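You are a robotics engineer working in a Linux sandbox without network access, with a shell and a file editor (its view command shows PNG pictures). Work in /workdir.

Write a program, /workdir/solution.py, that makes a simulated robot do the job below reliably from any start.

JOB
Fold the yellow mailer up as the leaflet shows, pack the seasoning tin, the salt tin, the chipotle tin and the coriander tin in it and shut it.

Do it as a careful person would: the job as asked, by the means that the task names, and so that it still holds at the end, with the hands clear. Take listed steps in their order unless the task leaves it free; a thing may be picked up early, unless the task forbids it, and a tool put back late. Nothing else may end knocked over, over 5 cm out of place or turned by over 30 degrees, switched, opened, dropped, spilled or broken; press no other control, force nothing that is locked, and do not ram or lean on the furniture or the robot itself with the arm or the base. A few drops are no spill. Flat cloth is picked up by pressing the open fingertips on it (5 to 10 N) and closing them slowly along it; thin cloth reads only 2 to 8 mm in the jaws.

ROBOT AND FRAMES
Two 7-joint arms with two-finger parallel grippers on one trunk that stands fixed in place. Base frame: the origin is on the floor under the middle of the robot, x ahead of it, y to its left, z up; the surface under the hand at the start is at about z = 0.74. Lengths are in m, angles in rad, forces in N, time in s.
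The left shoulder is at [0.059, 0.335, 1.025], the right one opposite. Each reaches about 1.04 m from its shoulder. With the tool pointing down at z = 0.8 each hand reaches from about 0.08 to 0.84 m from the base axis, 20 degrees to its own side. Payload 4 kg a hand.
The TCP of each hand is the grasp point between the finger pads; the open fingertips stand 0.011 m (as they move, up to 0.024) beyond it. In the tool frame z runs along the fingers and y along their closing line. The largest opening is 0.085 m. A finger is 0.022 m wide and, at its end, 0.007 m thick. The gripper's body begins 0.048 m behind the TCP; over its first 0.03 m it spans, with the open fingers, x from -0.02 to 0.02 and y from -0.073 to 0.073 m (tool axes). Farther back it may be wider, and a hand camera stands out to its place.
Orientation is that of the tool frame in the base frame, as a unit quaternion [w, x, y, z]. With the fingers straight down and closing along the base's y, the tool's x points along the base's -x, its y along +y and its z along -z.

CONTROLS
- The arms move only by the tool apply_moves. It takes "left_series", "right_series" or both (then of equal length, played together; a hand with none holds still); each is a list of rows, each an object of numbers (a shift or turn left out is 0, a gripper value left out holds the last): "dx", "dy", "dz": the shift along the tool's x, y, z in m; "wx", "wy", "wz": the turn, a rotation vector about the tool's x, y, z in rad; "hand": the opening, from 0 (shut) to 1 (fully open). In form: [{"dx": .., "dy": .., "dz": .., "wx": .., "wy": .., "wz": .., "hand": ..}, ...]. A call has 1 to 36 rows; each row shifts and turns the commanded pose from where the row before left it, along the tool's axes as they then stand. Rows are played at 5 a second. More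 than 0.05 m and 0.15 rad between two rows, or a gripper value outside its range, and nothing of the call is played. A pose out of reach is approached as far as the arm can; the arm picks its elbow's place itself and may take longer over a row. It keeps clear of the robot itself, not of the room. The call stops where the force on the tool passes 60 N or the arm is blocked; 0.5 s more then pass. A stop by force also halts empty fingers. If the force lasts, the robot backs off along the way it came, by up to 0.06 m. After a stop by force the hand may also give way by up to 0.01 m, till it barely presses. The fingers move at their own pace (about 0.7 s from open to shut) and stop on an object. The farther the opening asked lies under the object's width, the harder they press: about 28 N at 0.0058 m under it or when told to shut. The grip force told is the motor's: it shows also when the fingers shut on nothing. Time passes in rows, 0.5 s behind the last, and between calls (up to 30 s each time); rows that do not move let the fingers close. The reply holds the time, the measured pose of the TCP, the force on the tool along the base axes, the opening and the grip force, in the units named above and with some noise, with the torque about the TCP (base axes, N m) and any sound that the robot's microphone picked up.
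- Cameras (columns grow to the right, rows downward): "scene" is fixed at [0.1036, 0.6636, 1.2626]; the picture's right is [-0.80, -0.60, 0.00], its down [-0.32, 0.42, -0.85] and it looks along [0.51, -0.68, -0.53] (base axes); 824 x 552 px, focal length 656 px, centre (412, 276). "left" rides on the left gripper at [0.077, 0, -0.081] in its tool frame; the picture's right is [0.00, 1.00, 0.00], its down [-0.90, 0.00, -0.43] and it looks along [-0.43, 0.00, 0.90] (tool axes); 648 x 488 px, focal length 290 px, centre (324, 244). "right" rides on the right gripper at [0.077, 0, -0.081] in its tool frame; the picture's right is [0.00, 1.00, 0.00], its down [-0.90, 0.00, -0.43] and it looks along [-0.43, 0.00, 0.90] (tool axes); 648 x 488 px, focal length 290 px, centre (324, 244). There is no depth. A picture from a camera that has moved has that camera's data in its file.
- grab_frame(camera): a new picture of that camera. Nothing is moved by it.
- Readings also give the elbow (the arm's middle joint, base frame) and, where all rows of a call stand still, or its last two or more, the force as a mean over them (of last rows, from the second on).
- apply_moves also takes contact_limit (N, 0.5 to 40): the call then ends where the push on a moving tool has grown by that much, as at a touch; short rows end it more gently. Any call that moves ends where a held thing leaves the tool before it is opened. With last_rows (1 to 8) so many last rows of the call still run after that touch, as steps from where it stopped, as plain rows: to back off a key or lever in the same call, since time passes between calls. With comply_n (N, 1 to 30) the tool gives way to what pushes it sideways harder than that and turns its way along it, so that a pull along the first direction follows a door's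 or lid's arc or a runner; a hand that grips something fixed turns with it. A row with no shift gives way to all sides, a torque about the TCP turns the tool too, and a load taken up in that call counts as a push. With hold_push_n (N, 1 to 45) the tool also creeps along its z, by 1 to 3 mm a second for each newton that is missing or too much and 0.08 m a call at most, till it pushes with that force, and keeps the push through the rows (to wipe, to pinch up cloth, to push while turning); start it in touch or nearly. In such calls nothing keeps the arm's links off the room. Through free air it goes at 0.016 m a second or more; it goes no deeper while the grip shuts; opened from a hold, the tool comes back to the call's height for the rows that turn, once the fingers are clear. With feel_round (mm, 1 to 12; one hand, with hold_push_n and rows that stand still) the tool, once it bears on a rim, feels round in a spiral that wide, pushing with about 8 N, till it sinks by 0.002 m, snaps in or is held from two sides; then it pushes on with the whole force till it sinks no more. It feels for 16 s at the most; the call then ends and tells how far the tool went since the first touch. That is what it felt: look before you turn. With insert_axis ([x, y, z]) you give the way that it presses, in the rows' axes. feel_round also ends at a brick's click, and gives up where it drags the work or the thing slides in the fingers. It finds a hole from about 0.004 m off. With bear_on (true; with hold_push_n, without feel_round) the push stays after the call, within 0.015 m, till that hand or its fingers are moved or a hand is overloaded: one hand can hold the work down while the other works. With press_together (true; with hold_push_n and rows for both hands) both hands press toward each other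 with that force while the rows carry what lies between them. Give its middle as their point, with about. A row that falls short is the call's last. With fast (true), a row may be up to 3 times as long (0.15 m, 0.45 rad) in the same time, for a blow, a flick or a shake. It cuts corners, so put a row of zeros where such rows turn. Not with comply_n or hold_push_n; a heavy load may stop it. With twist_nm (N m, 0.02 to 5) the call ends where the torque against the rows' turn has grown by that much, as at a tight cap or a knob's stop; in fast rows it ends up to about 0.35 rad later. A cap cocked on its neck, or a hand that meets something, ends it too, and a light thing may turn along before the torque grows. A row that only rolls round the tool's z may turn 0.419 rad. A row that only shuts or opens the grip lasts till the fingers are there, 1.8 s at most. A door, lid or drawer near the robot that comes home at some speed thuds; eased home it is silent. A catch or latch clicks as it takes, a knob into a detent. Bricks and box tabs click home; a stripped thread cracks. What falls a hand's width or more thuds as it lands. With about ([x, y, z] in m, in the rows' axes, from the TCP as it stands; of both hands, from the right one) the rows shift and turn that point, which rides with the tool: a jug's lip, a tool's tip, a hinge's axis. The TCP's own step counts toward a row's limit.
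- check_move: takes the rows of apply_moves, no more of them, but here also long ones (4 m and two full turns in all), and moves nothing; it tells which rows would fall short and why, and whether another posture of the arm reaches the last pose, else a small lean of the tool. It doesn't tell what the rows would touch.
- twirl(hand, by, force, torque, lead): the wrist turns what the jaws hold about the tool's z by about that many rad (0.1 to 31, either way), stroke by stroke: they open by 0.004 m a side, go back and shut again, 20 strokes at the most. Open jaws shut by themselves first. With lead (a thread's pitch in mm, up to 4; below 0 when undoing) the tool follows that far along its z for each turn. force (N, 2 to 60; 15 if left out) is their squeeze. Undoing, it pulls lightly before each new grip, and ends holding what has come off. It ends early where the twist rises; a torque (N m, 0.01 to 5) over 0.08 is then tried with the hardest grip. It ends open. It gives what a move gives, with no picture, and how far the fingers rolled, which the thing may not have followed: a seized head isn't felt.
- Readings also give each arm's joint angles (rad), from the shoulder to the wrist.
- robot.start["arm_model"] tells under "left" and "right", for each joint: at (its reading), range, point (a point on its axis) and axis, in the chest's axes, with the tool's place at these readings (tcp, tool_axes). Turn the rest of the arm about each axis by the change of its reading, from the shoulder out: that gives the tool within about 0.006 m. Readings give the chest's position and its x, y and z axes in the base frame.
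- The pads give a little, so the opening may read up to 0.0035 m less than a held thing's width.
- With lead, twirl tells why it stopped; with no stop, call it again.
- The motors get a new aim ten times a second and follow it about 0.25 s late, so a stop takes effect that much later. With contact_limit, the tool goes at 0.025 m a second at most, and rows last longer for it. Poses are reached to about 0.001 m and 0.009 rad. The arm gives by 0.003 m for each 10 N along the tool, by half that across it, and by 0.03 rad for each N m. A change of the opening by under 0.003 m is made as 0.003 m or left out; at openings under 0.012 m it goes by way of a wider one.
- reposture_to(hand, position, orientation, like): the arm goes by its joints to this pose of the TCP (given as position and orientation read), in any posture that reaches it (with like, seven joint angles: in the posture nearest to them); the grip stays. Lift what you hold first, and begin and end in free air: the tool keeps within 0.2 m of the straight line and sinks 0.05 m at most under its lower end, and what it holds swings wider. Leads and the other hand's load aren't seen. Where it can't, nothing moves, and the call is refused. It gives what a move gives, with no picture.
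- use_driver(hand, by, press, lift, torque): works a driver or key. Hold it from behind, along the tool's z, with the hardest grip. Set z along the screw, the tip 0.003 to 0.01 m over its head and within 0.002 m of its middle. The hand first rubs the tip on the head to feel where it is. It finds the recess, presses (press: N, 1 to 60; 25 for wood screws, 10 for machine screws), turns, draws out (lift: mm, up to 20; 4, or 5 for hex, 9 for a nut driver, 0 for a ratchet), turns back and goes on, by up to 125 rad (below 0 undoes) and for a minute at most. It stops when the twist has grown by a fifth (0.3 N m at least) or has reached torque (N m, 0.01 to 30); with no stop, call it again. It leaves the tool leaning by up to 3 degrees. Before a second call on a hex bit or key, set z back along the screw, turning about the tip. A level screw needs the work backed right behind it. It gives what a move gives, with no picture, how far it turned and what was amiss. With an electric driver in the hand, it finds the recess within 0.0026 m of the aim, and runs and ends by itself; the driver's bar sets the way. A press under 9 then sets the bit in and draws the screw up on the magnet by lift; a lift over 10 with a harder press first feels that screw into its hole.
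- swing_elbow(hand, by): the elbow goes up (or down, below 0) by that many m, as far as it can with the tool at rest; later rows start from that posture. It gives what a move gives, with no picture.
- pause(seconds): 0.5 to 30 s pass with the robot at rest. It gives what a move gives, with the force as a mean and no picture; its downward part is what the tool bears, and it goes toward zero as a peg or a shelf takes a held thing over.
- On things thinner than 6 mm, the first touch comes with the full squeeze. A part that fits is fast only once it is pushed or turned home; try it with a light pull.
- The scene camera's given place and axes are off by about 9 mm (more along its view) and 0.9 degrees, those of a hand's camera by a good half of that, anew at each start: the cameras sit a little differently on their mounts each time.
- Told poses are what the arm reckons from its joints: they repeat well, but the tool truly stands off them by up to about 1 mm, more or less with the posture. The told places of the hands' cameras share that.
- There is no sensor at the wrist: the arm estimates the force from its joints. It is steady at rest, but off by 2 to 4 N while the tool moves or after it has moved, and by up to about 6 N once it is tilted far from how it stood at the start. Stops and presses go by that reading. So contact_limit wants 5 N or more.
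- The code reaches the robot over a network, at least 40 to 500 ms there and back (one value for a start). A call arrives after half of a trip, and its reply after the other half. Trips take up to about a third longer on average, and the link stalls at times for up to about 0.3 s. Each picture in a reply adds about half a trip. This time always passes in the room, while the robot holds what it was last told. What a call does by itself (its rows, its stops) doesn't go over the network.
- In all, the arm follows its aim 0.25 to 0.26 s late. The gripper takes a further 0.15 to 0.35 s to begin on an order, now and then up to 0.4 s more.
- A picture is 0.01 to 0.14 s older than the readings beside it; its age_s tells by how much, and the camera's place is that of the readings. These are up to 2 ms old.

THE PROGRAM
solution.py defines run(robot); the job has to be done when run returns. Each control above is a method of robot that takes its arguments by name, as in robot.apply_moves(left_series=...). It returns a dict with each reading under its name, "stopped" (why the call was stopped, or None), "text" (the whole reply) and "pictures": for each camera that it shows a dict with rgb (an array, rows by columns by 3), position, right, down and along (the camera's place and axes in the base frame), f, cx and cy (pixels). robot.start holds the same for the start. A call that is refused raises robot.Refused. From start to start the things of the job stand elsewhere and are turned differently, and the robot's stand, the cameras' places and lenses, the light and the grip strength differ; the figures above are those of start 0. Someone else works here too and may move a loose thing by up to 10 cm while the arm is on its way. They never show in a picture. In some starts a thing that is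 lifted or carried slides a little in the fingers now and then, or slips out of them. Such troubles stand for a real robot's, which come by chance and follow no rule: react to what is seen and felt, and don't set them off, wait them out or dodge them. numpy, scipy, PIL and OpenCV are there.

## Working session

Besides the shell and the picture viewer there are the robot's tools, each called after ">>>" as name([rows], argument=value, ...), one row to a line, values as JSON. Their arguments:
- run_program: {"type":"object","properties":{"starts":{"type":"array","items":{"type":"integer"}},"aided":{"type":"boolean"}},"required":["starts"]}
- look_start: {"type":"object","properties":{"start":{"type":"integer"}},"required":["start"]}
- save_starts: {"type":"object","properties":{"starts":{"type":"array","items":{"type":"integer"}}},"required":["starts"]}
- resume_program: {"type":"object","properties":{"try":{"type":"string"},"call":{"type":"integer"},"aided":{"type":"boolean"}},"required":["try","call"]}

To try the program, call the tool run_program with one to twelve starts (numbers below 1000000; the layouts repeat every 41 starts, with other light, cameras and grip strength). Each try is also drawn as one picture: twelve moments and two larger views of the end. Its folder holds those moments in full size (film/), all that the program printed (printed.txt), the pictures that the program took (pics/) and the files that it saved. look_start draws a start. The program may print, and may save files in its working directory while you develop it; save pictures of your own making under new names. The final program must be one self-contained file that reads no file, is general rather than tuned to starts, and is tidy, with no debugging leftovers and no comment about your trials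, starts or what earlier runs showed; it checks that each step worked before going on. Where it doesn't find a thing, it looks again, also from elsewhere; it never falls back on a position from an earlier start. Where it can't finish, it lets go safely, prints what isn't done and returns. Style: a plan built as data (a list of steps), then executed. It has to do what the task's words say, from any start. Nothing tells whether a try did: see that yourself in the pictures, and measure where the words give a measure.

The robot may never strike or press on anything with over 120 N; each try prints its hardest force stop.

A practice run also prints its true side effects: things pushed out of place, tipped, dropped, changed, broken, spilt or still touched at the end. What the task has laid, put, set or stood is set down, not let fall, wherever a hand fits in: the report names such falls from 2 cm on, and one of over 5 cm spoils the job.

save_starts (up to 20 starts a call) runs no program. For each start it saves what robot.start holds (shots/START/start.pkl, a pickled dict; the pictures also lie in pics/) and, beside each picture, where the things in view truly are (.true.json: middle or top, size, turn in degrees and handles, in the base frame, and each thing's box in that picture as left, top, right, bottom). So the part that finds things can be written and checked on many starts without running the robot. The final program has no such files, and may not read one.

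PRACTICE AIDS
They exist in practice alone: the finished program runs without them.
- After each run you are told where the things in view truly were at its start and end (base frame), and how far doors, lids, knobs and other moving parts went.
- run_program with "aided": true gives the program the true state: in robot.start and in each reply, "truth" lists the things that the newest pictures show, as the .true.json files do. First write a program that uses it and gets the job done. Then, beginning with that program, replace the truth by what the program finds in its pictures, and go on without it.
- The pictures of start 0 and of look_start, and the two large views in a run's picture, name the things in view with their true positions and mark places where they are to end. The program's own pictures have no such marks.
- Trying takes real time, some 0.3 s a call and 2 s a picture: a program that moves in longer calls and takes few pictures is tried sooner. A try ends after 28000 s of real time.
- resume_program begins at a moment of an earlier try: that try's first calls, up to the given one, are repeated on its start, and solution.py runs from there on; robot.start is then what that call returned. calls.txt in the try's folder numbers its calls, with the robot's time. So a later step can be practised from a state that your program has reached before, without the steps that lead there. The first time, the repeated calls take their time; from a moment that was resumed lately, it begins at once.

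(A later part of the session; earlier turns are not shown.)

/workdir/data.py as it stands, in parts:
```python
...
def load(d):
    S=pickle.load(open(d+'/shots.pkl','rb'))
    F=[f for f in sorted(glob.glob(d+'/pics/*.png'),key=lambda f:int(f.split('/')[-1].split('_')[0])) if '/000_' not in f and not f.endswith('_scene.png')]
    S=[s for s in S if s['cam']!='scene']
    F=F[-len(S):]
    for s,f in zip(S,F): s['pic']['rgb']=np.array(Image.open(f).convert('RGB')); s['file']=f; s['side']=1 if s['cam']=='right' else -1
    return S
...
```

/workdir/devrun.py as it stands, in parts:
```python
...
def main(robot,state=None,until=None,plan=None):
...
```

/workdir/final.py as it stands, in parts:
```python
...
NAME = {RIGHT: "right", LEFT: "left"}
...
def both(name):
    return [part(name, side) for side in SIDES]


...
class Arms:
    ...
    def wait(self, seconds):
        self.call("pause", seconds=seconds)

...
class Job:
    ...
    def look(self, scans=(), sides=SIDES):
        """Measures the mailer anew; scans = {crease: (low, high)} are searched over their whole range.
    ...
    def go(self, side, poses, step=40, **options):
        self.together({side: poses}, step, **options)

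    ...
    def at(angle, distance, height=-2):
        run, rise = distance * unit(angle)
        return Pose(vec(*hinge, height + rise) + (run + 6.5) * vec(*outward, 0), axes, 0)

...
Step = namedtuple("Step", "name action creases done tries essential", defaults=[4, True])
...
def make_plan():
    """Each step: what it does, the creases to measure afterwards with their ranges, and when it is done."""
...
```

>>> run_program(starts=[6,9,10,12,14,15,17])

```text
start 6: the program ran to its end; ended at 1059 s after 522 calls; force stops 0; side effects: none; picture: runs/064_start6/film.png
truly, at the start (base frame, m): yellow mailer middle [0.559, 0.0, 0.741], turned 178.0 degrees; seasoning tin middle [0.461, 0.31, 0.749], turned -59.0 degrees; yellow mailer inside top [0.559, -0.004, 0.743], turned 178.0 degrees; salt tin middle [0.562, 0.187, 0.749], turned -41.0 degrees; chipotle tin middle [0.419, -0.258, 0.749], turned -89.0 degrees; coriander tin middle [0.573, -0.34, 0.749], turned 158.0 degrees; yellow mailer right front ear middle [0.454, 0.082, 0.741], turned to -0.0 degrees (shut 90.0, open 0.0); yellow mailer front wall middle [0.562, 0.08, 0.741], turned to 0.0 degrees (shut 90.0, open 0.0); yellow mailer tuck flap middle [0.551, -0.235, 0.741], turned to -0.0 degrees (shut 90.0, open 0.0); yellow mailer right lid wing middle [0.455, -0.157, 0.741], turned to 0.0 degrees (shut 90.0, open 0.0); yellow mailer right outer wall middle [0.441, 0.004, 0.741], turned to -0.0 degrees (shut 90.0, open 0.0); yellow mailer lid middle [0.553, -0.16, 0.741], turned to -0.0 degrees (shut 90.0, open 0.0); yellow mailer left front ear middle [0.669, 0.075, 0.741], turned to -0.0 degrees (shut 90.0, open 0.0); yellow mailer right wall top middle [0.409, 0.005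, 0.741], turned to -0.0 degrees (shut 90.0, open 0.0); yellow mailer right inner wall middle [0.378, 0.006, 0.741], turned to -0.0 degrees (shut 90.0, open 0.0); yellow mailer right back ear middle [0.449, -0.076, 0.741], turned to 0.0 degrees (shut 90.0, open 0.0)
truly, at the end (base frame, m): yellow mailer middle [0.466, 0.018, 0.741], turned -89.0 degrees; yellow mailer left wall top middle [0.465, 0.103, 0.799], turned to 91.1 degrees (shut 90.0, open 0.0); yellow mailer right wall top middle [0.467, -0.068, 0.799], turned to 92.5 degrees (shut 90.0, open 0.0); yellow mailer left outer wall middle [0.465, 0.106, 0.771], turned to 89.5 degrees (shut 90.0, open 0.0); yellow mailer right outer wall middle [0.468, -0.071, 0.771], turned to 89.5 degrees (shut 90.0, open 0.0); yellow mailer left inner wall middle [0.465, 0.099, 0.771], turned to 88.2 degrees (shut 90.0, open 0.0); yellow mailer left lid wing middle [0.466, 0.092, 0.776], turned to 97.5 degrees (shut 90.0, open 0.0); yellow mailer right inner wall middle [0.467, -0.064, 0.771], turned to 86.8 degrees (shut 90.0, open 0.0); yellow mailer right lid wing middle [0.468, -0.055, 0.777], turned to 102.2 degrees (shut 90.0, open 0.0); yellow mailer lid middle [0.467, 0.018, 0.797], turned to 91.5 degrees (shut 90.0, open 0.0); yellow mailer front wall middle [0.414, 0.017, 0.77], turned to 89.3 degrees (shut 90.0, open 0.0); yellow mailer tuck flap middle [0.417, 0.017, 0.769], turned to 88.0 degrees (shut 90.0, open 0.0); yellow mailer back wall middle [0.517, 0.018, 0.771], turned to 91.2 degrees (shut 90.0, open 0.0)
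truly, parts that move: yellow mailer right front ear turns from 90 (shut) to 0 (open) degrees: -0 at the start, -25.1 to 147.1 on the way, 89.4 at the end; yellow mailer front wall turns from 90 (shut) to 0 (open) degrees: 0 at the start, 0 to 147.2 on the way, 89.3 at the end; yellow mailer tuck flap turns from 90 (shut) to 0 (open) degrees: -0 at the start, -0 to 115.3 on the way, 88 at the end; yellow mailer right lid wing turns from 90 (shut) to 0 (open) degrees: 0 at the start, -4.4 to 172 on the way, 102.2 at the end; yellow mailer right outer wall turns from 90 (shut) to 0 (open) degrees: -0 at the start, -0 to 90.5 on the way, 89.5 at the end; yellow mailer lid turns from 90 (shut) to 0 (open) degrees: -0 at the start, -0.1 to 91.5 on the way, 91.5 at the end; yellow mailer left front ear turns from 90 (shut) to 0 (open) degrees: -0 at the start, -25.1 to 150.9 on the way, 89.4 at the end; yellow mailer right wall top turns from 90 (shut) to 0 (open) degrees: -0 at the start, -0.5 to 98.8 on the way, 92.5 at the end
The mailer is folded, packed and shut.

start 9: the program ran to its end; ended at 1056 s after 519 calls; force stops 0; side effects: none; picture: runs/064_start9/film.png
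truly, at the start (base frame, m): yellow mailer middle [0.535, -0.05, 0.741], turned -27.0 degrees; seasoning tin middle [0.478, 0.291, 0.749], turned 118.0 degrees; yellow mailer inside top [0.537, -0.047, 0.743], turned -27.0 degrees; salt tin middle [0.587, 0.275, 0.749], turned 63.0 degrees; chipotle tin middle [0.349, -0.459, 0.749], turned -110.0 degrees; coriander tin middle [0.547, -0.231, 0.749], turned 165.0 degrees; yellow mailer front wall middle [0.499, -0.122, 0.741], turned to 0.0 degrees (shut 90.0, open 0.0); yellow mailer right front ear middle [0.595, -0.169, 0.741], turned to -0.0 degrees (shut 90.0, open 0.0); yellow mailer left lid wing middle [0.52, 0.136, 0.741], turned to 0.0 degrees (shut 90.0, open 0.0); yellow mailer left back ear middle [0.475, 0.069, 0.741], turned to 0.0 degrees (shut 90.0, open 0.0); yellow mailer lid middle [0.607, 0.092, 0.741], turned to -0.0 degrees (shut 90.0, open 0.0); yellow mailer tuck flap middle [0.641, 0.159, 0.741], turned to -0.0 degrees (shut 90.0, open 0.0); yellow mailer back wall middle [0.572, 0.022, 0.741], turned to -0.0 degrees (shut 90.0, open 0.0); yellow mailer left front ear middle [0.404, -0.072, 0.741], turned to -0.0 degrees (shut 90.0, open 0.0); yellow mailer right outer wall middle [0.64, -0.104, 0.741], turned to -0.0 degrees (shut 90.0, open 0.0); yellow mailer right wall top middle [0.669, -0.118, 0.741], turned to -0.0 degrees (shut 90.0, open 0.0)
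truly, at the end (base frame, m): yellow mailer middle [0.465, 0.013, 0.741], turned -88.0 degrees; yellow mailer right wall top middle [0.468, -0.073, 0.799], turned to 94.0 degrees (shut 90.0, open 0.0); yellow mailer left wall top middle [0.461, 0.098, 0.8], turned to 89.3 degrees (shut 90.0, open 0.0); yellow mailer right outer wall middle [0.468, -0.076, 0.771], turned to 89.5 degrees (shut 90.0, open 0.0); yellow mailer left outer wall middle [0.461, 0.101, 0.771], turned to 89.5 degrees (shut 90.0, open 0.0); yellow mailer right inner wall middle [0.468, -0.069, 0.771], turned to 85.3 degrees (shut 90.0, open 0.0); yellow mailer left inner wall middle [0.462, 0.094, 0.771], turned to 90.0 degrees (shut 90.0, open 0.0); yellow mailer right lid wing middle [0.468, -0.06, 0.777], turned to 102.2 degrees (shut 90.0, open 0.0); yellow mailer left lid wing middle [0.463, 0.085, 0.777], turned to 102.2 degrees (shut 90.0, open 0.0); yellow mailer lid middle [0.465, 0.013, 0.797], turned to 91.5 degrees (shut 90.0, open 0.0); yellow mailer front wall middle [0.413, 0.011, 0.77], turned to 89.3 degrees (shut 90.0, open 0.0); yellow mailer tuck flap middle [0.416, 0.011, 0.769], turned to 88.1 degrees (shut 90.0, open 0.0); yellow mailer back wall middle [0.516, 0.015, 0.771], turned to 91.2 degrees (shut 90.0, open 0.0)
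truly, parts that move: yellow mailer front wall turns from 90 (shut) to 0 (open) degrees: 0 at the start, 0 to 147.8 on the way, 89.3 at the end; yellow mailer right front ear turns from 90 (shut) to 0 (open) degrees: -0 at the start, -26.9 to 148.4 on the way, 89.4 at the end; yellow mailer left lid wing turns from 90 (shut) to 0 (open) degrees: 0 at the start, 0 to 172 on the way, 102.2 at the end; yellow mailer left back ear turns from 90 (shut) to 0 (open) degrees: 0 at the start, -36.1 to 145.7 on the way, 89.4 at the end; yellow mailer lid turns from 90 (shut) to 0 (open) degrees: -0 at the start, -0 to 91.5 on the way, 91.5 at the end; yellow mailer tuck flap turns from 90 (shut) to 0 (open) degrees: -0 at the start, -0 to 112.2 on the way, 88.1 at the end; yellow mailer back wall turns from 90 (shut) to 0 (open) degrees: -0 at the start, -0 to 150.4 on the way, 91.2 at the end; yellow mailer left front ear turns from 90 (shut) to 0 (open) degrees: -0 at the start, -26.9 to 148.1 on the way, 89.4 at the end
The mailer is folded, packed and shut.

start 10: the program ran to its end; ended at 929 s after 492 calls; force stops 0; side effects: none; picture: runs/064_start10/film.png
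truly, at the start (base frame, m): yellow mailer middle [0.626, 0.114, 0.741], turned -128.0 degrees; seasoning tin middle [0.488, 0.383, 0.749], turned 15.0 degrees; yellow mailer inside top [0.63, 0.111, 0.743], turned -128.0 degrees; salt tin middle [0.456, 0.207, 0.749], turned -34.0 degrees; chipotle tin middle [0.506, -0.355, 0.749], turned -4.0 degrees; coriander tin middle [0.565, -0.162, 0.749], turned 19.0 degrees; yellow mailer front wall middle [0.563, 0.162, 0.741], turned to 0.0 degrees (shut 90.0, open 0.0); yellow mailer right inner wall middle [0.516, -0.03, 0.741], turned to -0.0 degrees (shut 90.0, open 0.0); yellow mailer left front ear middle [0.629, 0.247, 0.741], turned to -0.0 degrees (shut 90.0, open 0.0); yellow mailer right wall top middle [0.535, -0.005, 0.741], turned to -0.0 degrees (shut 90.0, open 0.0); yellow mailer right front ear middle [0.498, 0.077, 0.741], turned to -0.0 degrees (shut 90.0, open 0.0); yellow mailer right outer wall middle [0.555, 0.02, 0.741], turned to -0.0 degrees (shut 90.0, open 0.0); yellow mailer right back ear middle [0.623, -0.02, 0.741], turned to 0.0 degrees (shut 90.0, open 0.0); yellow mailer left outer wall middle [0.698, 0.207, 0.741], turned to -0.0 degrees (shut 90.0, open 0.0); yellow mailer left wall top middle [0.718, 0.232, 0.741], turned to -0.0 degrees (shut 90.0, open 0.0); yellow mailer left inner wall middle [0.737, 0.257, 0.741], turned to -0.0 degrees (shut 90.0, open 0.0)
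truly, at the end (base frame, m): yellow mailer right wall top middle [0.509, -0.07, 0.799], turned to 92.1 degrees (shut 90.0, open 0.0); yellow mailer left wall top middle [0.51, 0.101, 0.799], turned to 91.9 degrees (shut 90.0, open 0.0); yellow mailer right outer wall middle [0.509, -0.073, 0.771], turned to 89.5 degrees (shut 90.0, open 0.0); yellow mailer left outer wall middle [0.51, 0.104, 0.771], turned to 89.5 degrees (shut 90.0, open 0.0); yellow mailer right inner wall middle [0.509, -0.066, 0.771], turned to 87.2 degrees (shut 90.0, open 0.0); yellow mailer right lid wing middle [0.51, -0.057, 0.777], turned to 102.2 degrees (shut 90.0, open 0.0); yellow mailer left lid wing middle [0.511, 0.09, 0.776], turned to 96.6 degrees (shut 90.0, open 0.0); yellow mailer left inner wall middle [0.51, 0.097, 0.771], turned to 87.4 degrees (shut 90.0, open 0.0); yellow mailer lid middle [0.51, 0.015, 0.797], turned to 91.5 degrees (shut 90.0, open 0.0); yellow mailer front wall middle [0.458, 0.016, 0.77], turned to 89.3 degrees (shut 90.0, open 0.0); yellow mailer tuck flap middle [0.461, 0.016, 0.769], turned to 88.0 degrees (shut 90.0, open 0.0); yellow mailer back wall middle [0.561, 0.015, 0.771], turned to 91.1 degrees (shut 90.0, open 0.0)
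truly, parts that move: yellow mailer front wall turns from 90 (shut) to 0 (open) degrees: 0 at the start, 0 to 147 on the way, 89.3 at the end; yellow mailer right inner wall turns from 90 (shut) to 0 (open) degrees: -0 at the start, -0 to 109.8 on the way, 87.2 at the end; yellow mailer left front ear turns from 90 (shut) to 0 (open) degrees: -0 at the start, -24.4 to 150.6 on the way, 89.4 at the end; yellow mailer right wall top turns from 90 (shut) to 0 (open) degrees: -0 at the start, -0.7 to 98.2 on the way, 92.1 at the end; yellow mailer right front ear turns from 90 (shut) to 0 (open) degrees: -0 at the start, -24.4 to 148.5 on the way, 89.4 at the end; yellow mailer right outer wall turns from 90 (shut) to 0 (open) degrees: -0 at the start, -0 to 90.4 on the way, 89.5 at the end; yellow mailer right back ear turns from 90 (shut) to 0 (open) degrees: 0 at the start, -28 to 142.1 on the way, 89.4 at the end; yellow mailer left outer wall turns from 90 (shut) to 0 (open) degrees: -0 at the start, -0 to 90.4 on the way, 89.5 at the end
The mailer is folded, packed and shut.

start 12: the program ran to its end; ended at 1005 s after 477 calls; force stops 0; side effects: none; picture: runs/064_start12/film.png
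truly, at the start (base frame, m): yellow mailer middle [0.474, -0.022, 0.741], turned -111.0 degrees; seasoning tin middle [0.468, 0.314, 0.749], turned 89.0 degrees; yellow mailer inside top [0.478, -0.023, 0.743], turned -111.0 degrees; salt tin middle [0.697, 0.222, 0.749], turned 81.0 degrees; chipotle tin middle [0.478, -0.342, 0.749], turned 44.0 degrees; coriander tin middle [0.649, -0.257, 0.749], turned 52.0 degrees; yellow mailer left inner wall middle [0.539, 0.148, 0.741], turned to -0.0 degrees (shut 90.0, open 0.0); yellow mailer left wall top middle [0.528, 0.118, 0.741], turned to -0.0 degrees (shut 90.0, open 0.0); yellow mailer left outer wall middle [0.516, 0.088, 0.741], turned to -0.0 degrees (shut 90.0, open 0.0); yellow mailer left front ear middle [0.439, 0.107, 0.741], turned to -0.0 degrees (shut 90.0, open 0.0); yellow mailer left back ear middle [0.586, 0.05, 0.741], turned to 0.0 degrees (shut 90.0, open 0.0); yellow mailer right back ear middle [0.51, -0.15, 0.741], turned to 0.0 degrees (shut 90.0, open 0.0); yellow mailer right lid wing middle [0.588, -0.17, 0.741], turned to 0.0 degrees (shut 90.0, open 0.0); yellow mailer right wall top middle [0.42, -0.162, 0.741], turned to -0.0 degrees (shut 90.0, open 0.0); yellow mailer right outer wall middle [0.432, -0.131, 0.741], turned to -0.0 degrees (shut 90.0, open 0.0); yellow mailer right inner wall middle [0.409, -0.191, 0.741], turned to -0.0 degrees (shut 90.0, open 0.0)
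truly, at the end (base frame, m): yellow mailer right wall top middle [0.465, -0.073, 0.799], turned to 91.4 degrees (shut 90.0, open 0.0); yellow mailer left wall top middle [0.463, 0.098, 0.799], turned to 93.9 degrees (shut 90.0, open 0.0); yellow mailer right outer wall middle [0.465, -0.076, 0.771], turned to 89.5 degrees (shut 90.0, open 0.0); yellow mailer left outer wall middle [0.463, 0.101, 0.771], turned to 89.5 degrees (shut 90.0, open 0.0); yellow mailer right inner wall middle [0.465, -0.069, 0.771], turned to 87.9 degrees (shut 90.0, open 0.0); yellow mailer right lid wing middle [0.466, -0.062, 0.776], turned to 97.0 degrees (shut 90.0, open 0.0); yellow mailer left lid wing middle [0.465, 0.088, 0.776], turned to 94.4 degrees (shut 90.0, open 0.0); yellow mailer left inner wall middle [0.463, 0.094, 0.771], turned to 85.4 degrees (shut 90.0, open 0.0); yellow mailer lid middle [0.465, 0.013, 0.797], turned to 91.5 degrees (shut 90.0, open 0.0); yellow mailer front wall middle [0.412, 0.012, 0.77], turned to 89.3 degrees (shut 90.0, open 0.0); yellow mailer tuck flap middle [0.415, 0.012, 0.769], turned to 88.0 degrees (shut 90.0, open 0.0); yellow mailer back wall middle [0.515, 0.013, 0.771], turned to 91.2 degrees (shut 90.0, open 0.0); leaflet middle [0.872, 0.146, 0.873], turned -85.0 degrees
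truly, parts that move: yellow mailer left inner wall turns from 90 (shut) to 0 (open) degrees: -0 at the start, -0 to 109.8 on the way, 85.4 at the end; yellow mailer left wall top turns from 90 (shut) to 0 (open) degrees: -0 at the start, -0.6 to 99.5 on the way, 93.9 at the end; yellow mailer left outer wall turns from 90 (shut) to 0 (open) degrees: -0 at the start, -0 to 90.4 on the way, 89.5 at the end; yellow mailer left front ear turns from 90 (shut) to 0 (open) degrees: -0 at the start, -27.8 to 146.1 on the way, 89.4 at the end; yellow mailer left back ear turns from 90 (shut) to 0 (open) degrees: 0 at the start, -38 to 146.7 on the way, 89.5 at the end; yellow mailer right back ear turns from 90 (shut) to 0 (open) degrees: 0 at the start, -38 to 142 on the way, 89.4 at the end; yellow mailer right lid wing turns from 90 (shut) to 0 (open) degrees: 0 at the start, -6 to 163.6 on the way, 97 at the end; yellow mailer right wall top turns from 90 (shut) to 0 (open) degrees: -0 at the start, -0.6 to 98.6 on the way, 91.4 at the end
The mailer is folded, packed and shut.

start 14: the program ran to its end; ended at 1018 s after 521 calls; force stops 0; side effects: none; picture: runs/064_start14/film.png
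truly, at the start (base frame, m): yellow mailer middle [0.314, -0.078, 0.741], turned -71.0 degrees; seasoning tin middle [0.395, 0.183, 0.749], turned 174.0 degrees; yellow mailer inside top [0.318, -0.077, 0.743], turned -71.0 degrees; salt tin middle [0.463, 0.331, 0.749], turned 85.0 degrees; chipotle tin middle [0.515, -0.384, 0.749], turned 77.0 degrees; coriander tin middle [0.509, -0.219, 0.749], turned -64.0 degrees; yellow mailer right inner wall middle [0.374, -0.249, 0.741], turned to -0.0 degrees (shut 90.0, open 0.0); yellow mailer right wall top middle [0.363, -0.219, 0.741], turned to -0.0 degrees (shut 90.0, open 0.0); yellow mailer right back ear middle [0.424, -0.153, 0.741], turned to 0.0 degrees (shut 90.0, open 0.0); yellow mailer right outer wall middle [0.353, -0.189, 0.741], turned to -0.0 degrees (shut 90.0, open 0.0); yellow mailer right lid wing middle [0.497, -0.118, 0.741], turned to 0.0 degrees (shut 90.0, open 0.0); yellow mailer left lid wing middle [0.432, 0.068, 0.741], turned to 0.0 degrees (shut 90.0, open 0.0); yellow mailer right front ear middle [0.275, -0.205, 0.741], turned to -0.0 degrees (shut 90.0, open 0.0); yellow mailer left back ear middle [0.353, 0.05, 0.741], turned to 0.0 degrees (shut 90.0, open 0.0); yellow mailer lid middle [0.464, -0.025, 0.741], turned to -0.0 degrees (shut 90.0, open 0.0); yellow mailer tuck flap middle [0.535, 0.0, 0.741], turned to -0.0 degrees (shut 90.0, open 0.0)
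truly, at the end (base frame, m): yellow mailer middle [0.454, 0.002, 0.741], turned -88.0 degrees; yellow mailer left wall top middle [0.451, 0.087, 0.799], turned to 94.1 degrees (shut 90.0, open 0.0); yellow mailer right wall top middle [0.457, -0.083, 0.799], turned to 92.1 degrees (shut 90.0, open 0.0); yellow mailer left outer wall middle [0.451, 0.09, 0.771], turned to 89.5 degrees (shut 90.0, open 0.0); yellow mailer right outer wall middle [0.457, -0.087, 0.771], turned to 89.5 degrees (shut 90.0, open 0.0); yellow mailer left lid wing middle [0.453, 0.076, 0.776], turned to 97.0 degrees (shut 90.0, open 0.0); yellow mailer left inner wall middle [0.451, 0.083, 0.771], turned to 85.2 degrees (shut 90.0, open 0.0); yellow mailer right inner wall middle [0.457, -0.08, 0.771], turned to 87.2 degrees (shut 90.0, open 0.0); yellow mailer right lid wing middle [0.458, -0.071, 0.777], turned to 102.3 degrees (shut 90.0, open 0.0); yellow mailer lid middle [0.455, 0.002, 0.797], turned to 91.5 degrees (shut 90.0, open 0.0); yellow mailer front wall middle [0.402, 0.0, 0.77], turned to 89.3 degrees (shut 90.0, open 0.0); yellow mailer tuck flap middle [0.405, 0.0, 0.769], turned to 88.1 degrees (shut 90.0, open 0.0); yellow mailer back wall middle [0.505, 0.004, 0.771], turned to 91.2 degrees (shut 90.0, open 0.0); leaflet middle [0.738, -0.059, 0.873], turned -81.0 degrees
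truly, parts that move: yellow mailer right inner wall turns from 90 (shut) to 0 (open) degrees: -0 at the start, -0 to 109.7 on the way, 87.2 at the end; yellow mailer right wall top turns from 90 (shut) to 0 (open) degrees: -0 at the start, -0.6 to 98.4 on the way, 92.1 at the end; yellow mailer right back ear turns from 90 (shut) to 0 (open) degrees: 0 at the start, -28.2 to 145.2 on the way, 89.4 at the end; yellow mailer right outer wall turns from 90 (shut) to 0 (open) degrees: -0 at the start, -0 to 90.4 on the way, 89.5 at the end; yellow mailer right lid wing turns from 90 (shut) to 0 (open) degrees: 0 at the start, -4.9 to 172 on the way, 102.3 at the end; yellow mailer left lid wing turns from 90 (shut) to 0 (open) degrees: 0 at the start, 0 to 164.7 on the way, 97 at the end; yellow mailer right front ear turns from 90 (shut) to 0 (open) degrees: -0 at the start, -27.8 to 147.1 on the way, 89.4 at the end; yellow mailer left back ear turns from 90 (shut) to 0 (open) degrees: 0 at the start, -28.2 to 146.9 on the way, 89.5 at the end
The mailer is folded, packed and shut.

start 15: the program ran to its end; ended at 1139 s after 559 calls; force stops 0; side effects: none; picture: runs/064_start15/film.png
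truly, at the start (base frame, m): yellow mailer middle [0.457, -0.112, 0.741], turned 85.0 degrees; seasoning tin middle [0.509, 0.321, 0.749], turned 91.0 degrees; yellow mailer inside top [0.453, -0.112, 0.743], turned 85.0 degrees; salt tin middle [0.419, 0.197, 0.749], turned 27.0 degrees; chipotle tin middle [0.633, -0.293, 0.749], turned 87.0 degrees; coriander tin middle [0.411, -0.378, 0.749], turned -169.0 degrees; yellow mailer left inner wall middle [0.44, -0.293, 0.741], turned to -0.0 degrees (shut 90.0, open 0.0); yellow mailer left wall top middle [0.443, -0.261, 0.741], turned to -0.0 degrees (shut 90.0, open 0.0); yellow mailer right inner wall middle [0.475, 0.068, 0.741], turned to -0.0 degrees (shut 90.0, open 0.0); yellow mailer left outer wall middle [0.446, -0.229, 0.741], turned to -0.0 degrees (shut 90.0, open 0.0); yellow mailer left front ear middle [0.526, -0.227, 0.741], turned to -0.0 degrees (shut 90.0, open 0.0); yellow mailer right wall top middle [0.472, 0.037, 0.741], turned to -0.0 degrees (shut 90.0, open 0.0); yellow mailer left back ear middle [0.368, -0.212, 0.741], turned to 0.0 degrees (shut 90.0, open 0.0); yellow mailer right outer wall middle [0.468, 0.005, 0.741], turned to -0.0 degrees (shut 90.0, open 0.0); yellow mailer right front ear middle [0.546, -0.013, 0.741], turned to -0.0 degrees (shut 90.0, open 0.0); yellow mailer right back ear middle [0.389, 0.002, 0.741], turned to 0.0 degrees (shut 90.0, open 0.0)
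truly, at the end (base frame, m): yellow mailer right wall top middle [0.472, -0.073, 0.799], turned to 92.6 degrees (shut 90.0, open 0.0); yellow mailer left wall top middle [0.464, 0.097, 0.799], turned to 94.1 degrees (shut 90.0, open 0.0); yellow mailer right outer wall middle [0.472, -0.076, 0.771], turned to 89.5 degrees (shut 90.0, open 0.0); yellow mailer left outer wall middle [0.464, 0.101, 0.771], turned to 89.5 degrees (shut 90.0, open 0.0); yellow mailer right inner wall middle [0.472, -0.069, 0.771], turned to 86.7 degrees (shut 90.0, open 0.0); yellow mailer right lid wing middle [0.473, -0.062, 0.776], turned to 98.1 degrees (shut 90.0, open 0.0); yellow mailer left lid wing middle [0.465, 0.087, 0.776], turned to 96.6 degrees (shut 90.0, open 0.0); yellow mailer left inner wall middle [0.464, 0.094, 0.771], turned to 85.1 degrees (shut 90.0, open 0.0); yellow mailer lid middle [0.468, 0.012, 0.797], turned to 91.5 degrees (shut 90.0, open 0.0); yellow mailer front wall middle [0.416, 0.01, 0.77], turned to 89.3 degrees (shut 90.0, open 0.0); yellow mailer tuck flap middle [0.419, 0.01, 0.769], turned to 88.0 degrees (shut 90.0, open 0.0); yellow mailer back wall middle [0.519, 0.015, 0.771], turned to 91.2 degrees (shut 90.0, open 0.0); leaflet middle [0.891, -0.176, 0.873], turned -95.0 degrees
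truly, parts that move: yellow mailer left inner wall turns from 90 (shut) to 0 (open) degrees: -0 at the start, -0 to 105.4 on the way, 85.1 at the end; yellow mailer left wall top turns from 90 (shut) to 0 (open) degrees: -0 at the start, -0.7 to 99.5 on the way, 94.1 at the end; yellow mailer right inner wall turns from 90 (shut) to 0 (open) degrees: -0 at the start, -0 to 109.8 on the way, 86.7 at the end; yellow mailer left outer wall turns from 90 (shut) to 0 (open) degrees: -0 at the start, -0 to 90.4 on the way, 89.5 at the end; yellow mailer left front ear turns from 90 (shut) to 0 (open) degrees: -0 at the start, -27.8 to 148.8 on the way, 89.4 at the end; yellow mailer right wall top turns from 90 (shut) to 0 (open) degrees: -0 at the start, -1.1 to 98.2 on the way, 92.6 at the end; yellow mailer left back ear turns from 90 (shut) to 0 (open) degrees: 0 at the start, -27.8 to 147 on the way, 89.5 at the end; yellow mailer right outer wall turns from 90 (shut) to 0 (open) degrees: -0 at the start, -0 to 90.4 on the way, 89.5 at the end
pack the salt tin: the salt tin is not in the hand
The mailer is folded, packed and shut.

start 17: the program ran to its end; ended at 1002 s after 556 calls; force stops 0; side effects: none; picture: runs/064_start17/film.png
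truly, at the start (base frame, m): yellow mailer middle [0.424, -0.107, 0.741], turned 24.0 degrees; seasoning tin middle [0.549, 0.186, 0.749], turned -76.0 degrees; yellow mailer inside top [0.422, -0.103, 0.743], turned 24.0 degrees; salt tin middle [0.305, 0.216, 0.749], turned 165.0 degrees; chipotle tin middle [0.44, -0.391, 0.749], turned -106.0 degrees; coriander tin middle [0.331, -0.369, 0.749], turned 173.0 degrees; yellow mailer right lid wing middle [0.45, 0.079, 0.741], turned to 0.0 degrees (shut 90.0, open 0.0); yellow mailer right back ear middle [0.491, 0.009, 0.741], turned to 0.0 degrees (shut 90.0, open 0.0); yellow mailer lid middle [0.36, 0.039, 0.741], turned to -0.0 degrees (shut 90.0, open 0.0); yellow mailer back wall middle [0.392, -0.033, 0.741], turned to -0.0 degrees (shut 90.0, open 0.0); yellow mailer tuck flap middle [0.33, 0.108, 0.741], turned to -0.0 degrees (shut 90.0, open 0.0); yellow mailer front wall middle [0.456, -0.18, 0.741], turned to 0.0 degrees (shut 90.0, open 0.0); yellow mailer right outer wall middle [0.532, -0.06, 0.741], turned to -0.0 degrees (shut 90.0, open 0.0); yellow mailer right wall top middle [0.561, -0.047, 0.741], turned to -0.0 degrees (shut 90.0, open 0.0); yellow mailer right front ear middle [0.554, -0.136, 0.741], turned to -0.0 degrees (shut 90.0, open 0.0); yellow mailer right inner wall middle [0.59, -0.034, 0.741], turned to -0.0 degrees (shut 90.0, open 0.0)
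truly, at the end (base frame, m): yellow mailer left wall top middle [0.435, 0.096, 0.799], turned to 94.0 degrees (shut 90.0, open 0.0); yellow mailer right wall top middle [0.451, -0.073, 0.799], turned to 90.9 degrees (shut 90.0, open 0.0); yellow mailer left outer wall middle [0.435, 0.1, 0.771], turned to 89.5 degrees (shut 90.0, open 0.0); yellow mailer right outer wall middle [0.452, -0.077, 0.771], turned to 89.5 degrees (shut 90.0, open 0.0); yellow mailer left inner wall middle [0.435, 0.092, 0.771], turned to 85.2 degrees (shut 90.0, open 0.0); yellow mailer left lid wing middle [0.437, 0.085, 0.776], turned to 98.7 degrees (shut 90.0, open 0.0); yellow mailer right inner wall middle [0.451, -0.07, 0.771], turned to 88.4 degrees (shut 90.0, open 0.0); yellow mailer right lid wing middle [0.451, -0.061, 0.777], turned to 102.1 degrees (shut 90.0, open 0.0); yellow mailer lid middle [0.444, 0.011, 0.797], turned to 91.4 degrees (shut 90.0, open 0.0); yellow mailer front wall middle [0.392, 0.006, 0.77], turned to 89.2 degrees (shut 90.0, open 0.0); yellow mailer tuck flap middle [0.395, 0.007, 0.769], turned to 88.1 degrees (shut 90.0, open 0.0); yellow mailer back wall middle [0.494, 0.016, 0.771], turned to 91.2 degrees (shut 90.0, open 0.0); leaflet middle [0.841, -0.08, 0.873], turned -84.0 degrees
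truly, parts that move: yellow mailer right lid wing turns from 90 (shut) to 0 (open) degrees: 0 at the start, -5.2 to 172 on the way, 102.1 at the end; yellow mailer right back ear turns from 90 (shut) to 0 (open) degrees: 0 at the start, -31.3 to 143 on the way, 89.4 at the end; yellow mailer lid turns from 90 (shut) to 0 (open) degrees: -0 at the start, -0.1 to 91.4 on the way, 91.4 at the end; yellow mailer back wall turns from 90 (shut) to 0 (open) degrees: -0 at the start, -0 to 149.2 on the way, 91.2 at the end; yellow mailer tuck flap turns from 90 (shut) to 0 (open) degrees: -0 at the start, -0 to 116 on the way, 88.1 at the end; yellow mailer front wall turns from 90 (shut) to 0 (open) degrees: 0 at the start, 0 to 148.5 on the way, 89.2 at the end; yellow mailer right outer wall turns from 90 (shut) to 0 (open) degrees: -0 at the start, -0 to 90.4 on the way, 89.5 at the end; yellow mailer right wall top turns from 90 (shut) to 0 (open) degrees: -0 at the start, -1 to 98.1 on the way, 90.9 at the end
The mailer is folded, packed and shut.
```

```bash
cd /workdir; cp final.py final_v2.py; ls pics | head -40; ls runs/064_start15/pics | wc -l; ls runs/064_start15/pics | head -24 | tr '\n' ' '
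```

```text
leaf.png
m.png
m0.png
m1.png
m2.png
rect.png
302
000_left.json 000_left.png 000_right.json 000_right.png 000_scene.json 000_scene.png 006_right.json 006_right.png 007_left.json 007_left.png 009_right.json 009_right.png 010_left.json 010_left.png 013_right.json 013_right.png 014_left.json 014_left.png 017_right.json 017_right.png 018_left.json 018_left.png 021_right.json 021_right.png 
```

View /workdir/runs/064_start15/film.png

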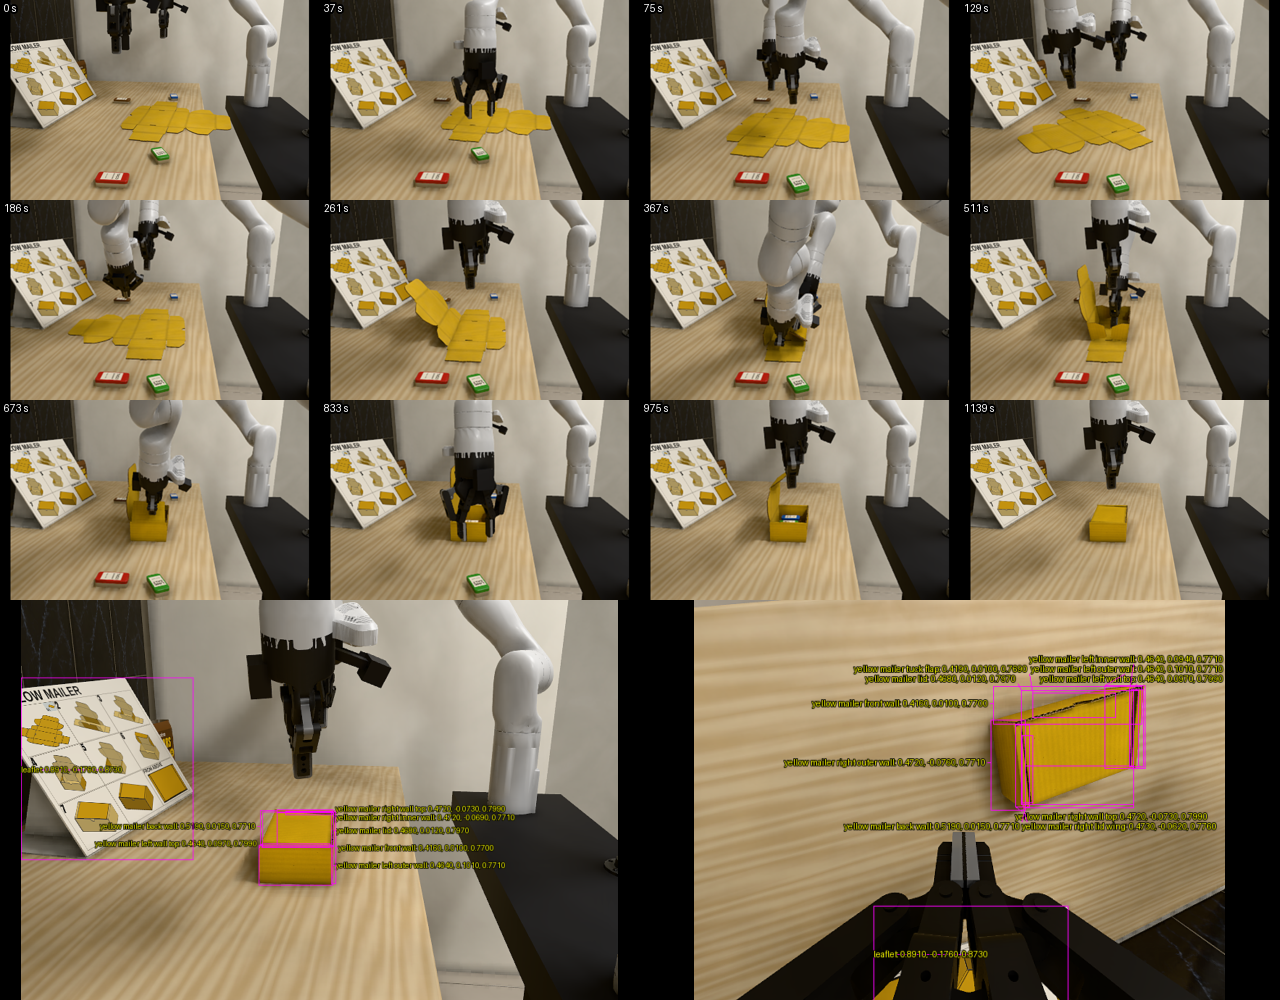

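View /workdir/pics/leaf.png

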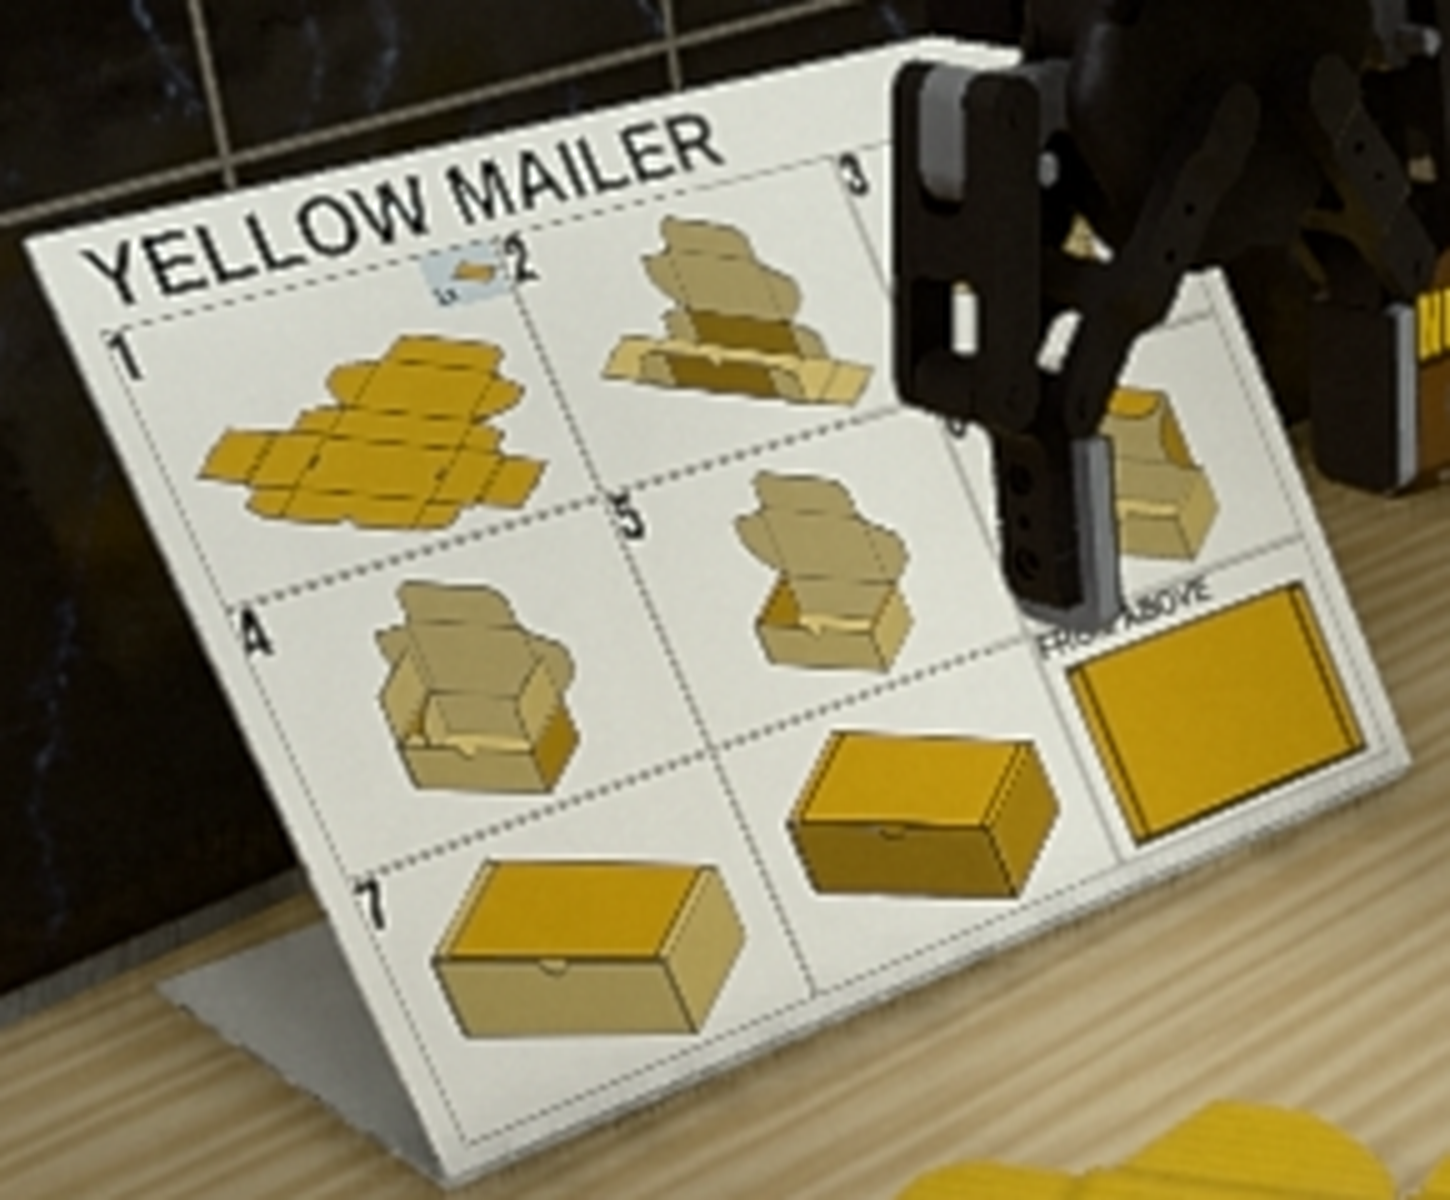

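```bash
cd /workdir && awk '$2>815 && $2<935' runs/064_start15/calls.txt | awk '{printf "%s:%s%s ", $1, substr($4,1,1), ""}'; echo; ls runs/064_start15/pics/*.png | tail -46 | xargs -n1 basename | tr '\n' ' '
```

```text
401:a 402:a 403:a 404:a 405:a 406:g 407:a 408:a 409:g 410:g 411:c 412:a 413:g 414:a 415:g 416:a 417:a 418:a 419:a 420:a 421:g 422:g 423:a 424:a 425:g 426:g 427:a 428:g 429:g 430:a 431:c 432:a 433:g 434:a 435:g 436:a 437:a 438:a 439:a 440:a 441:a 442:a 443:r 444:a 445:r 446:a 447:g 448:g 449:c 450:a 451:g 452:a 453:g 454:a 455:a 456:a 457:a 458:g 459:a 460:a 461:a 462:a 463:a 464:g 465:a 466:a 467:g 468:g 469:c 470:a 471:g 472:a 473:g 474:a 475:a 476:a 477:a 478:g 479:a 480:a 
447_right.png 452_left.png 458_right.png 461_right.png 462_left.png 466_left.png 468_left.png 474_right.png 475_left.png 478_right.png 479_left.png 481_right.png 482_left.png 486_left.png 488_left.png 501_right.png 502_left.png 505_left.png 507_left.png 512_right.png 518_left.png 521_right.png 522_left.png 525_right.png 527_right.png 533_left.png 539_right.png 542_right.png 543_left.png 545_right.png 556_right.png 557_left.png 559_right.png 568_right.png 569_left.png 571_left.png 581_right.png 582_left.png 583_right.png 584_left.png 607_right.png 608_left.png 609_right.png 610_left.png 616_right.png 617_left.png 
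```

```bash
cd /workdir; grep -h -o '[LR]W=[0-9]*\(([0-9]*)\)\?' runs/063*/log.txt runs/061*/log.txt | sort | uniq -c | sort -k2 | awk '{printf "%s ", $2}'
```

```text
LW=100 LW=100(97) LW=101 LW=101(104) LW=101(90) LW=101(97) LW=102(90) LW=102(95) LW=102(96) LW=102(97) LW=102(98) LW=102(99) LW=95 LW=97(101) LW=98 LW=98(90) LW=99(93) LW=99(96) RW=100 RW=100(90) RW=100(93) RW=100(94) RW=101(106) RW=101(90) RW=102(90) RW=102(98) RW=102(99) RW=2 RW=98 RW=98(95) 
```

```bash
cd /workdir && grep '^#' runs/063_start2/log.txt | tail -5 | cut -c1-100; cat xp.py; cat > solution.py <<'E'
import sys; sys.path.insert(0,'/workdir')
import devrun, json
from devrun import *
import final as F
def run(robot):
    P=json.load(open('/workdir/par.json'))
    def over(job,side,at,start,top,end,seconds=7):
        top,rows=P[NAME[side]]
        up=[at(a) for a in np.linspace(start,top,2+int((top-start)/12))]
        job.go(side,up+[at(top)]*rows+[at(a) for a in np.linspace(top,end,2+int((top-end)/12))[1:]],8)
    F.overfold=over
    def after(job):
        for k in range(3):
            job.arms.wait(20); job.look({w:(60,130) for w in both('wing')})
    plan=[s for s in make_plan() if 'wing' in s.name]
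    plan=[s._replace(tries=1,essential=False) for s in plan]+[Step('wait',after,{},lambda j:False,1,False)]
    main(robot,state='/workdir/runs/063_start2/state_438.pkl',plan=plan)
E
echo '{"right":[172,0],"left":[172,8]}' > par.json
```

```text
#425 t=772 1068s pack the coriander tin ok Fr=4 Fl=2 
#438 t=798 1115s bend the tuck flap ok Fr=7 Fl=6 
#450 t=837 1176s bend the right wing in ok Fr=4 Fl=15 
#462 t=875 1235s bend the left wing in ok Fr=10 Fl=6 
#575 t=1079 1478s shut the lid FAILED Fr=6 Fl=9 
"""dev: experiments on top of final.py"""
import devrun
from devrun import *
def rep(job,msg='',sides=SIDES,cam=None):
    a=job.arms; s=msg
    for k in sides:
        m=job.in_mailer(a.measured(k)); e=m.tip-job.aim(k).tip
        s+=f' |{NAME[k][0]} {m.tip} e{e} F{rot_z(-job.place[2])@a.force(k)}'+(f' g{m.gap:.1f}' if m.gap>1 else '')
    if cam:
        a.call('grab_frame',camera=cam); p,ang,tilt=tru(a.robot)
        s+=f' || {p} t{tilt} '+' '.join(f'{AB(n)}={v:.0f}' for n,v in sorted(ang.items()) if abs(v-SEEN.get(n,0))>1.5); SEEN.update({n:v for n,v in ang.items() if abs(v-SEEN.get(n,0))>1.5})
    log(s)
SEEN={}
def one(robot,state,f,name='x'):
    st={'n':0}
    def act(job): st['n']=1; f(job)
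    return main(robot,state,plan=[Step(name,act,{},lambda job:st['n'])])
def trace(job,cams=('scene',),sides=SIDES):
    """log truth after every move"""
    a=job.arms; call=a.call
    def cl(c,**kw):
        x=call(c,**kw)
        if c in('apply_moves','pause') and TR['on']:
            for cam in cams: call('grab_frame',camera=cam)
            p,ang,tilt=tru(a.robot); ch={n:v for n,v in sorted(ang.items()) if abs(v-SEEN.get(n,0))>1.5}; SEEN.update(ch)
            if ch or tilt:
                s=f'{a.robot.n} '
                for k in sides:
                    m=job.in_mailer(a.measured(k)); s+=f'{NAME[k][0]}{m.tip.round()} F{(rot_z(-job.place[2])@a.force(k)).round()}'+(f' g{m.gap:.1f} ' if m.gap>1 else ' ')
                log(s.replace('.]',']').replace('. ',' ')+(f'tilt{tilt} ' if tilt else '')+' '.join(f'{AB(n)}={v:.0f}' for n,v in ch.items()))
        return x
    a.call=cl
TR={'on':True}
```

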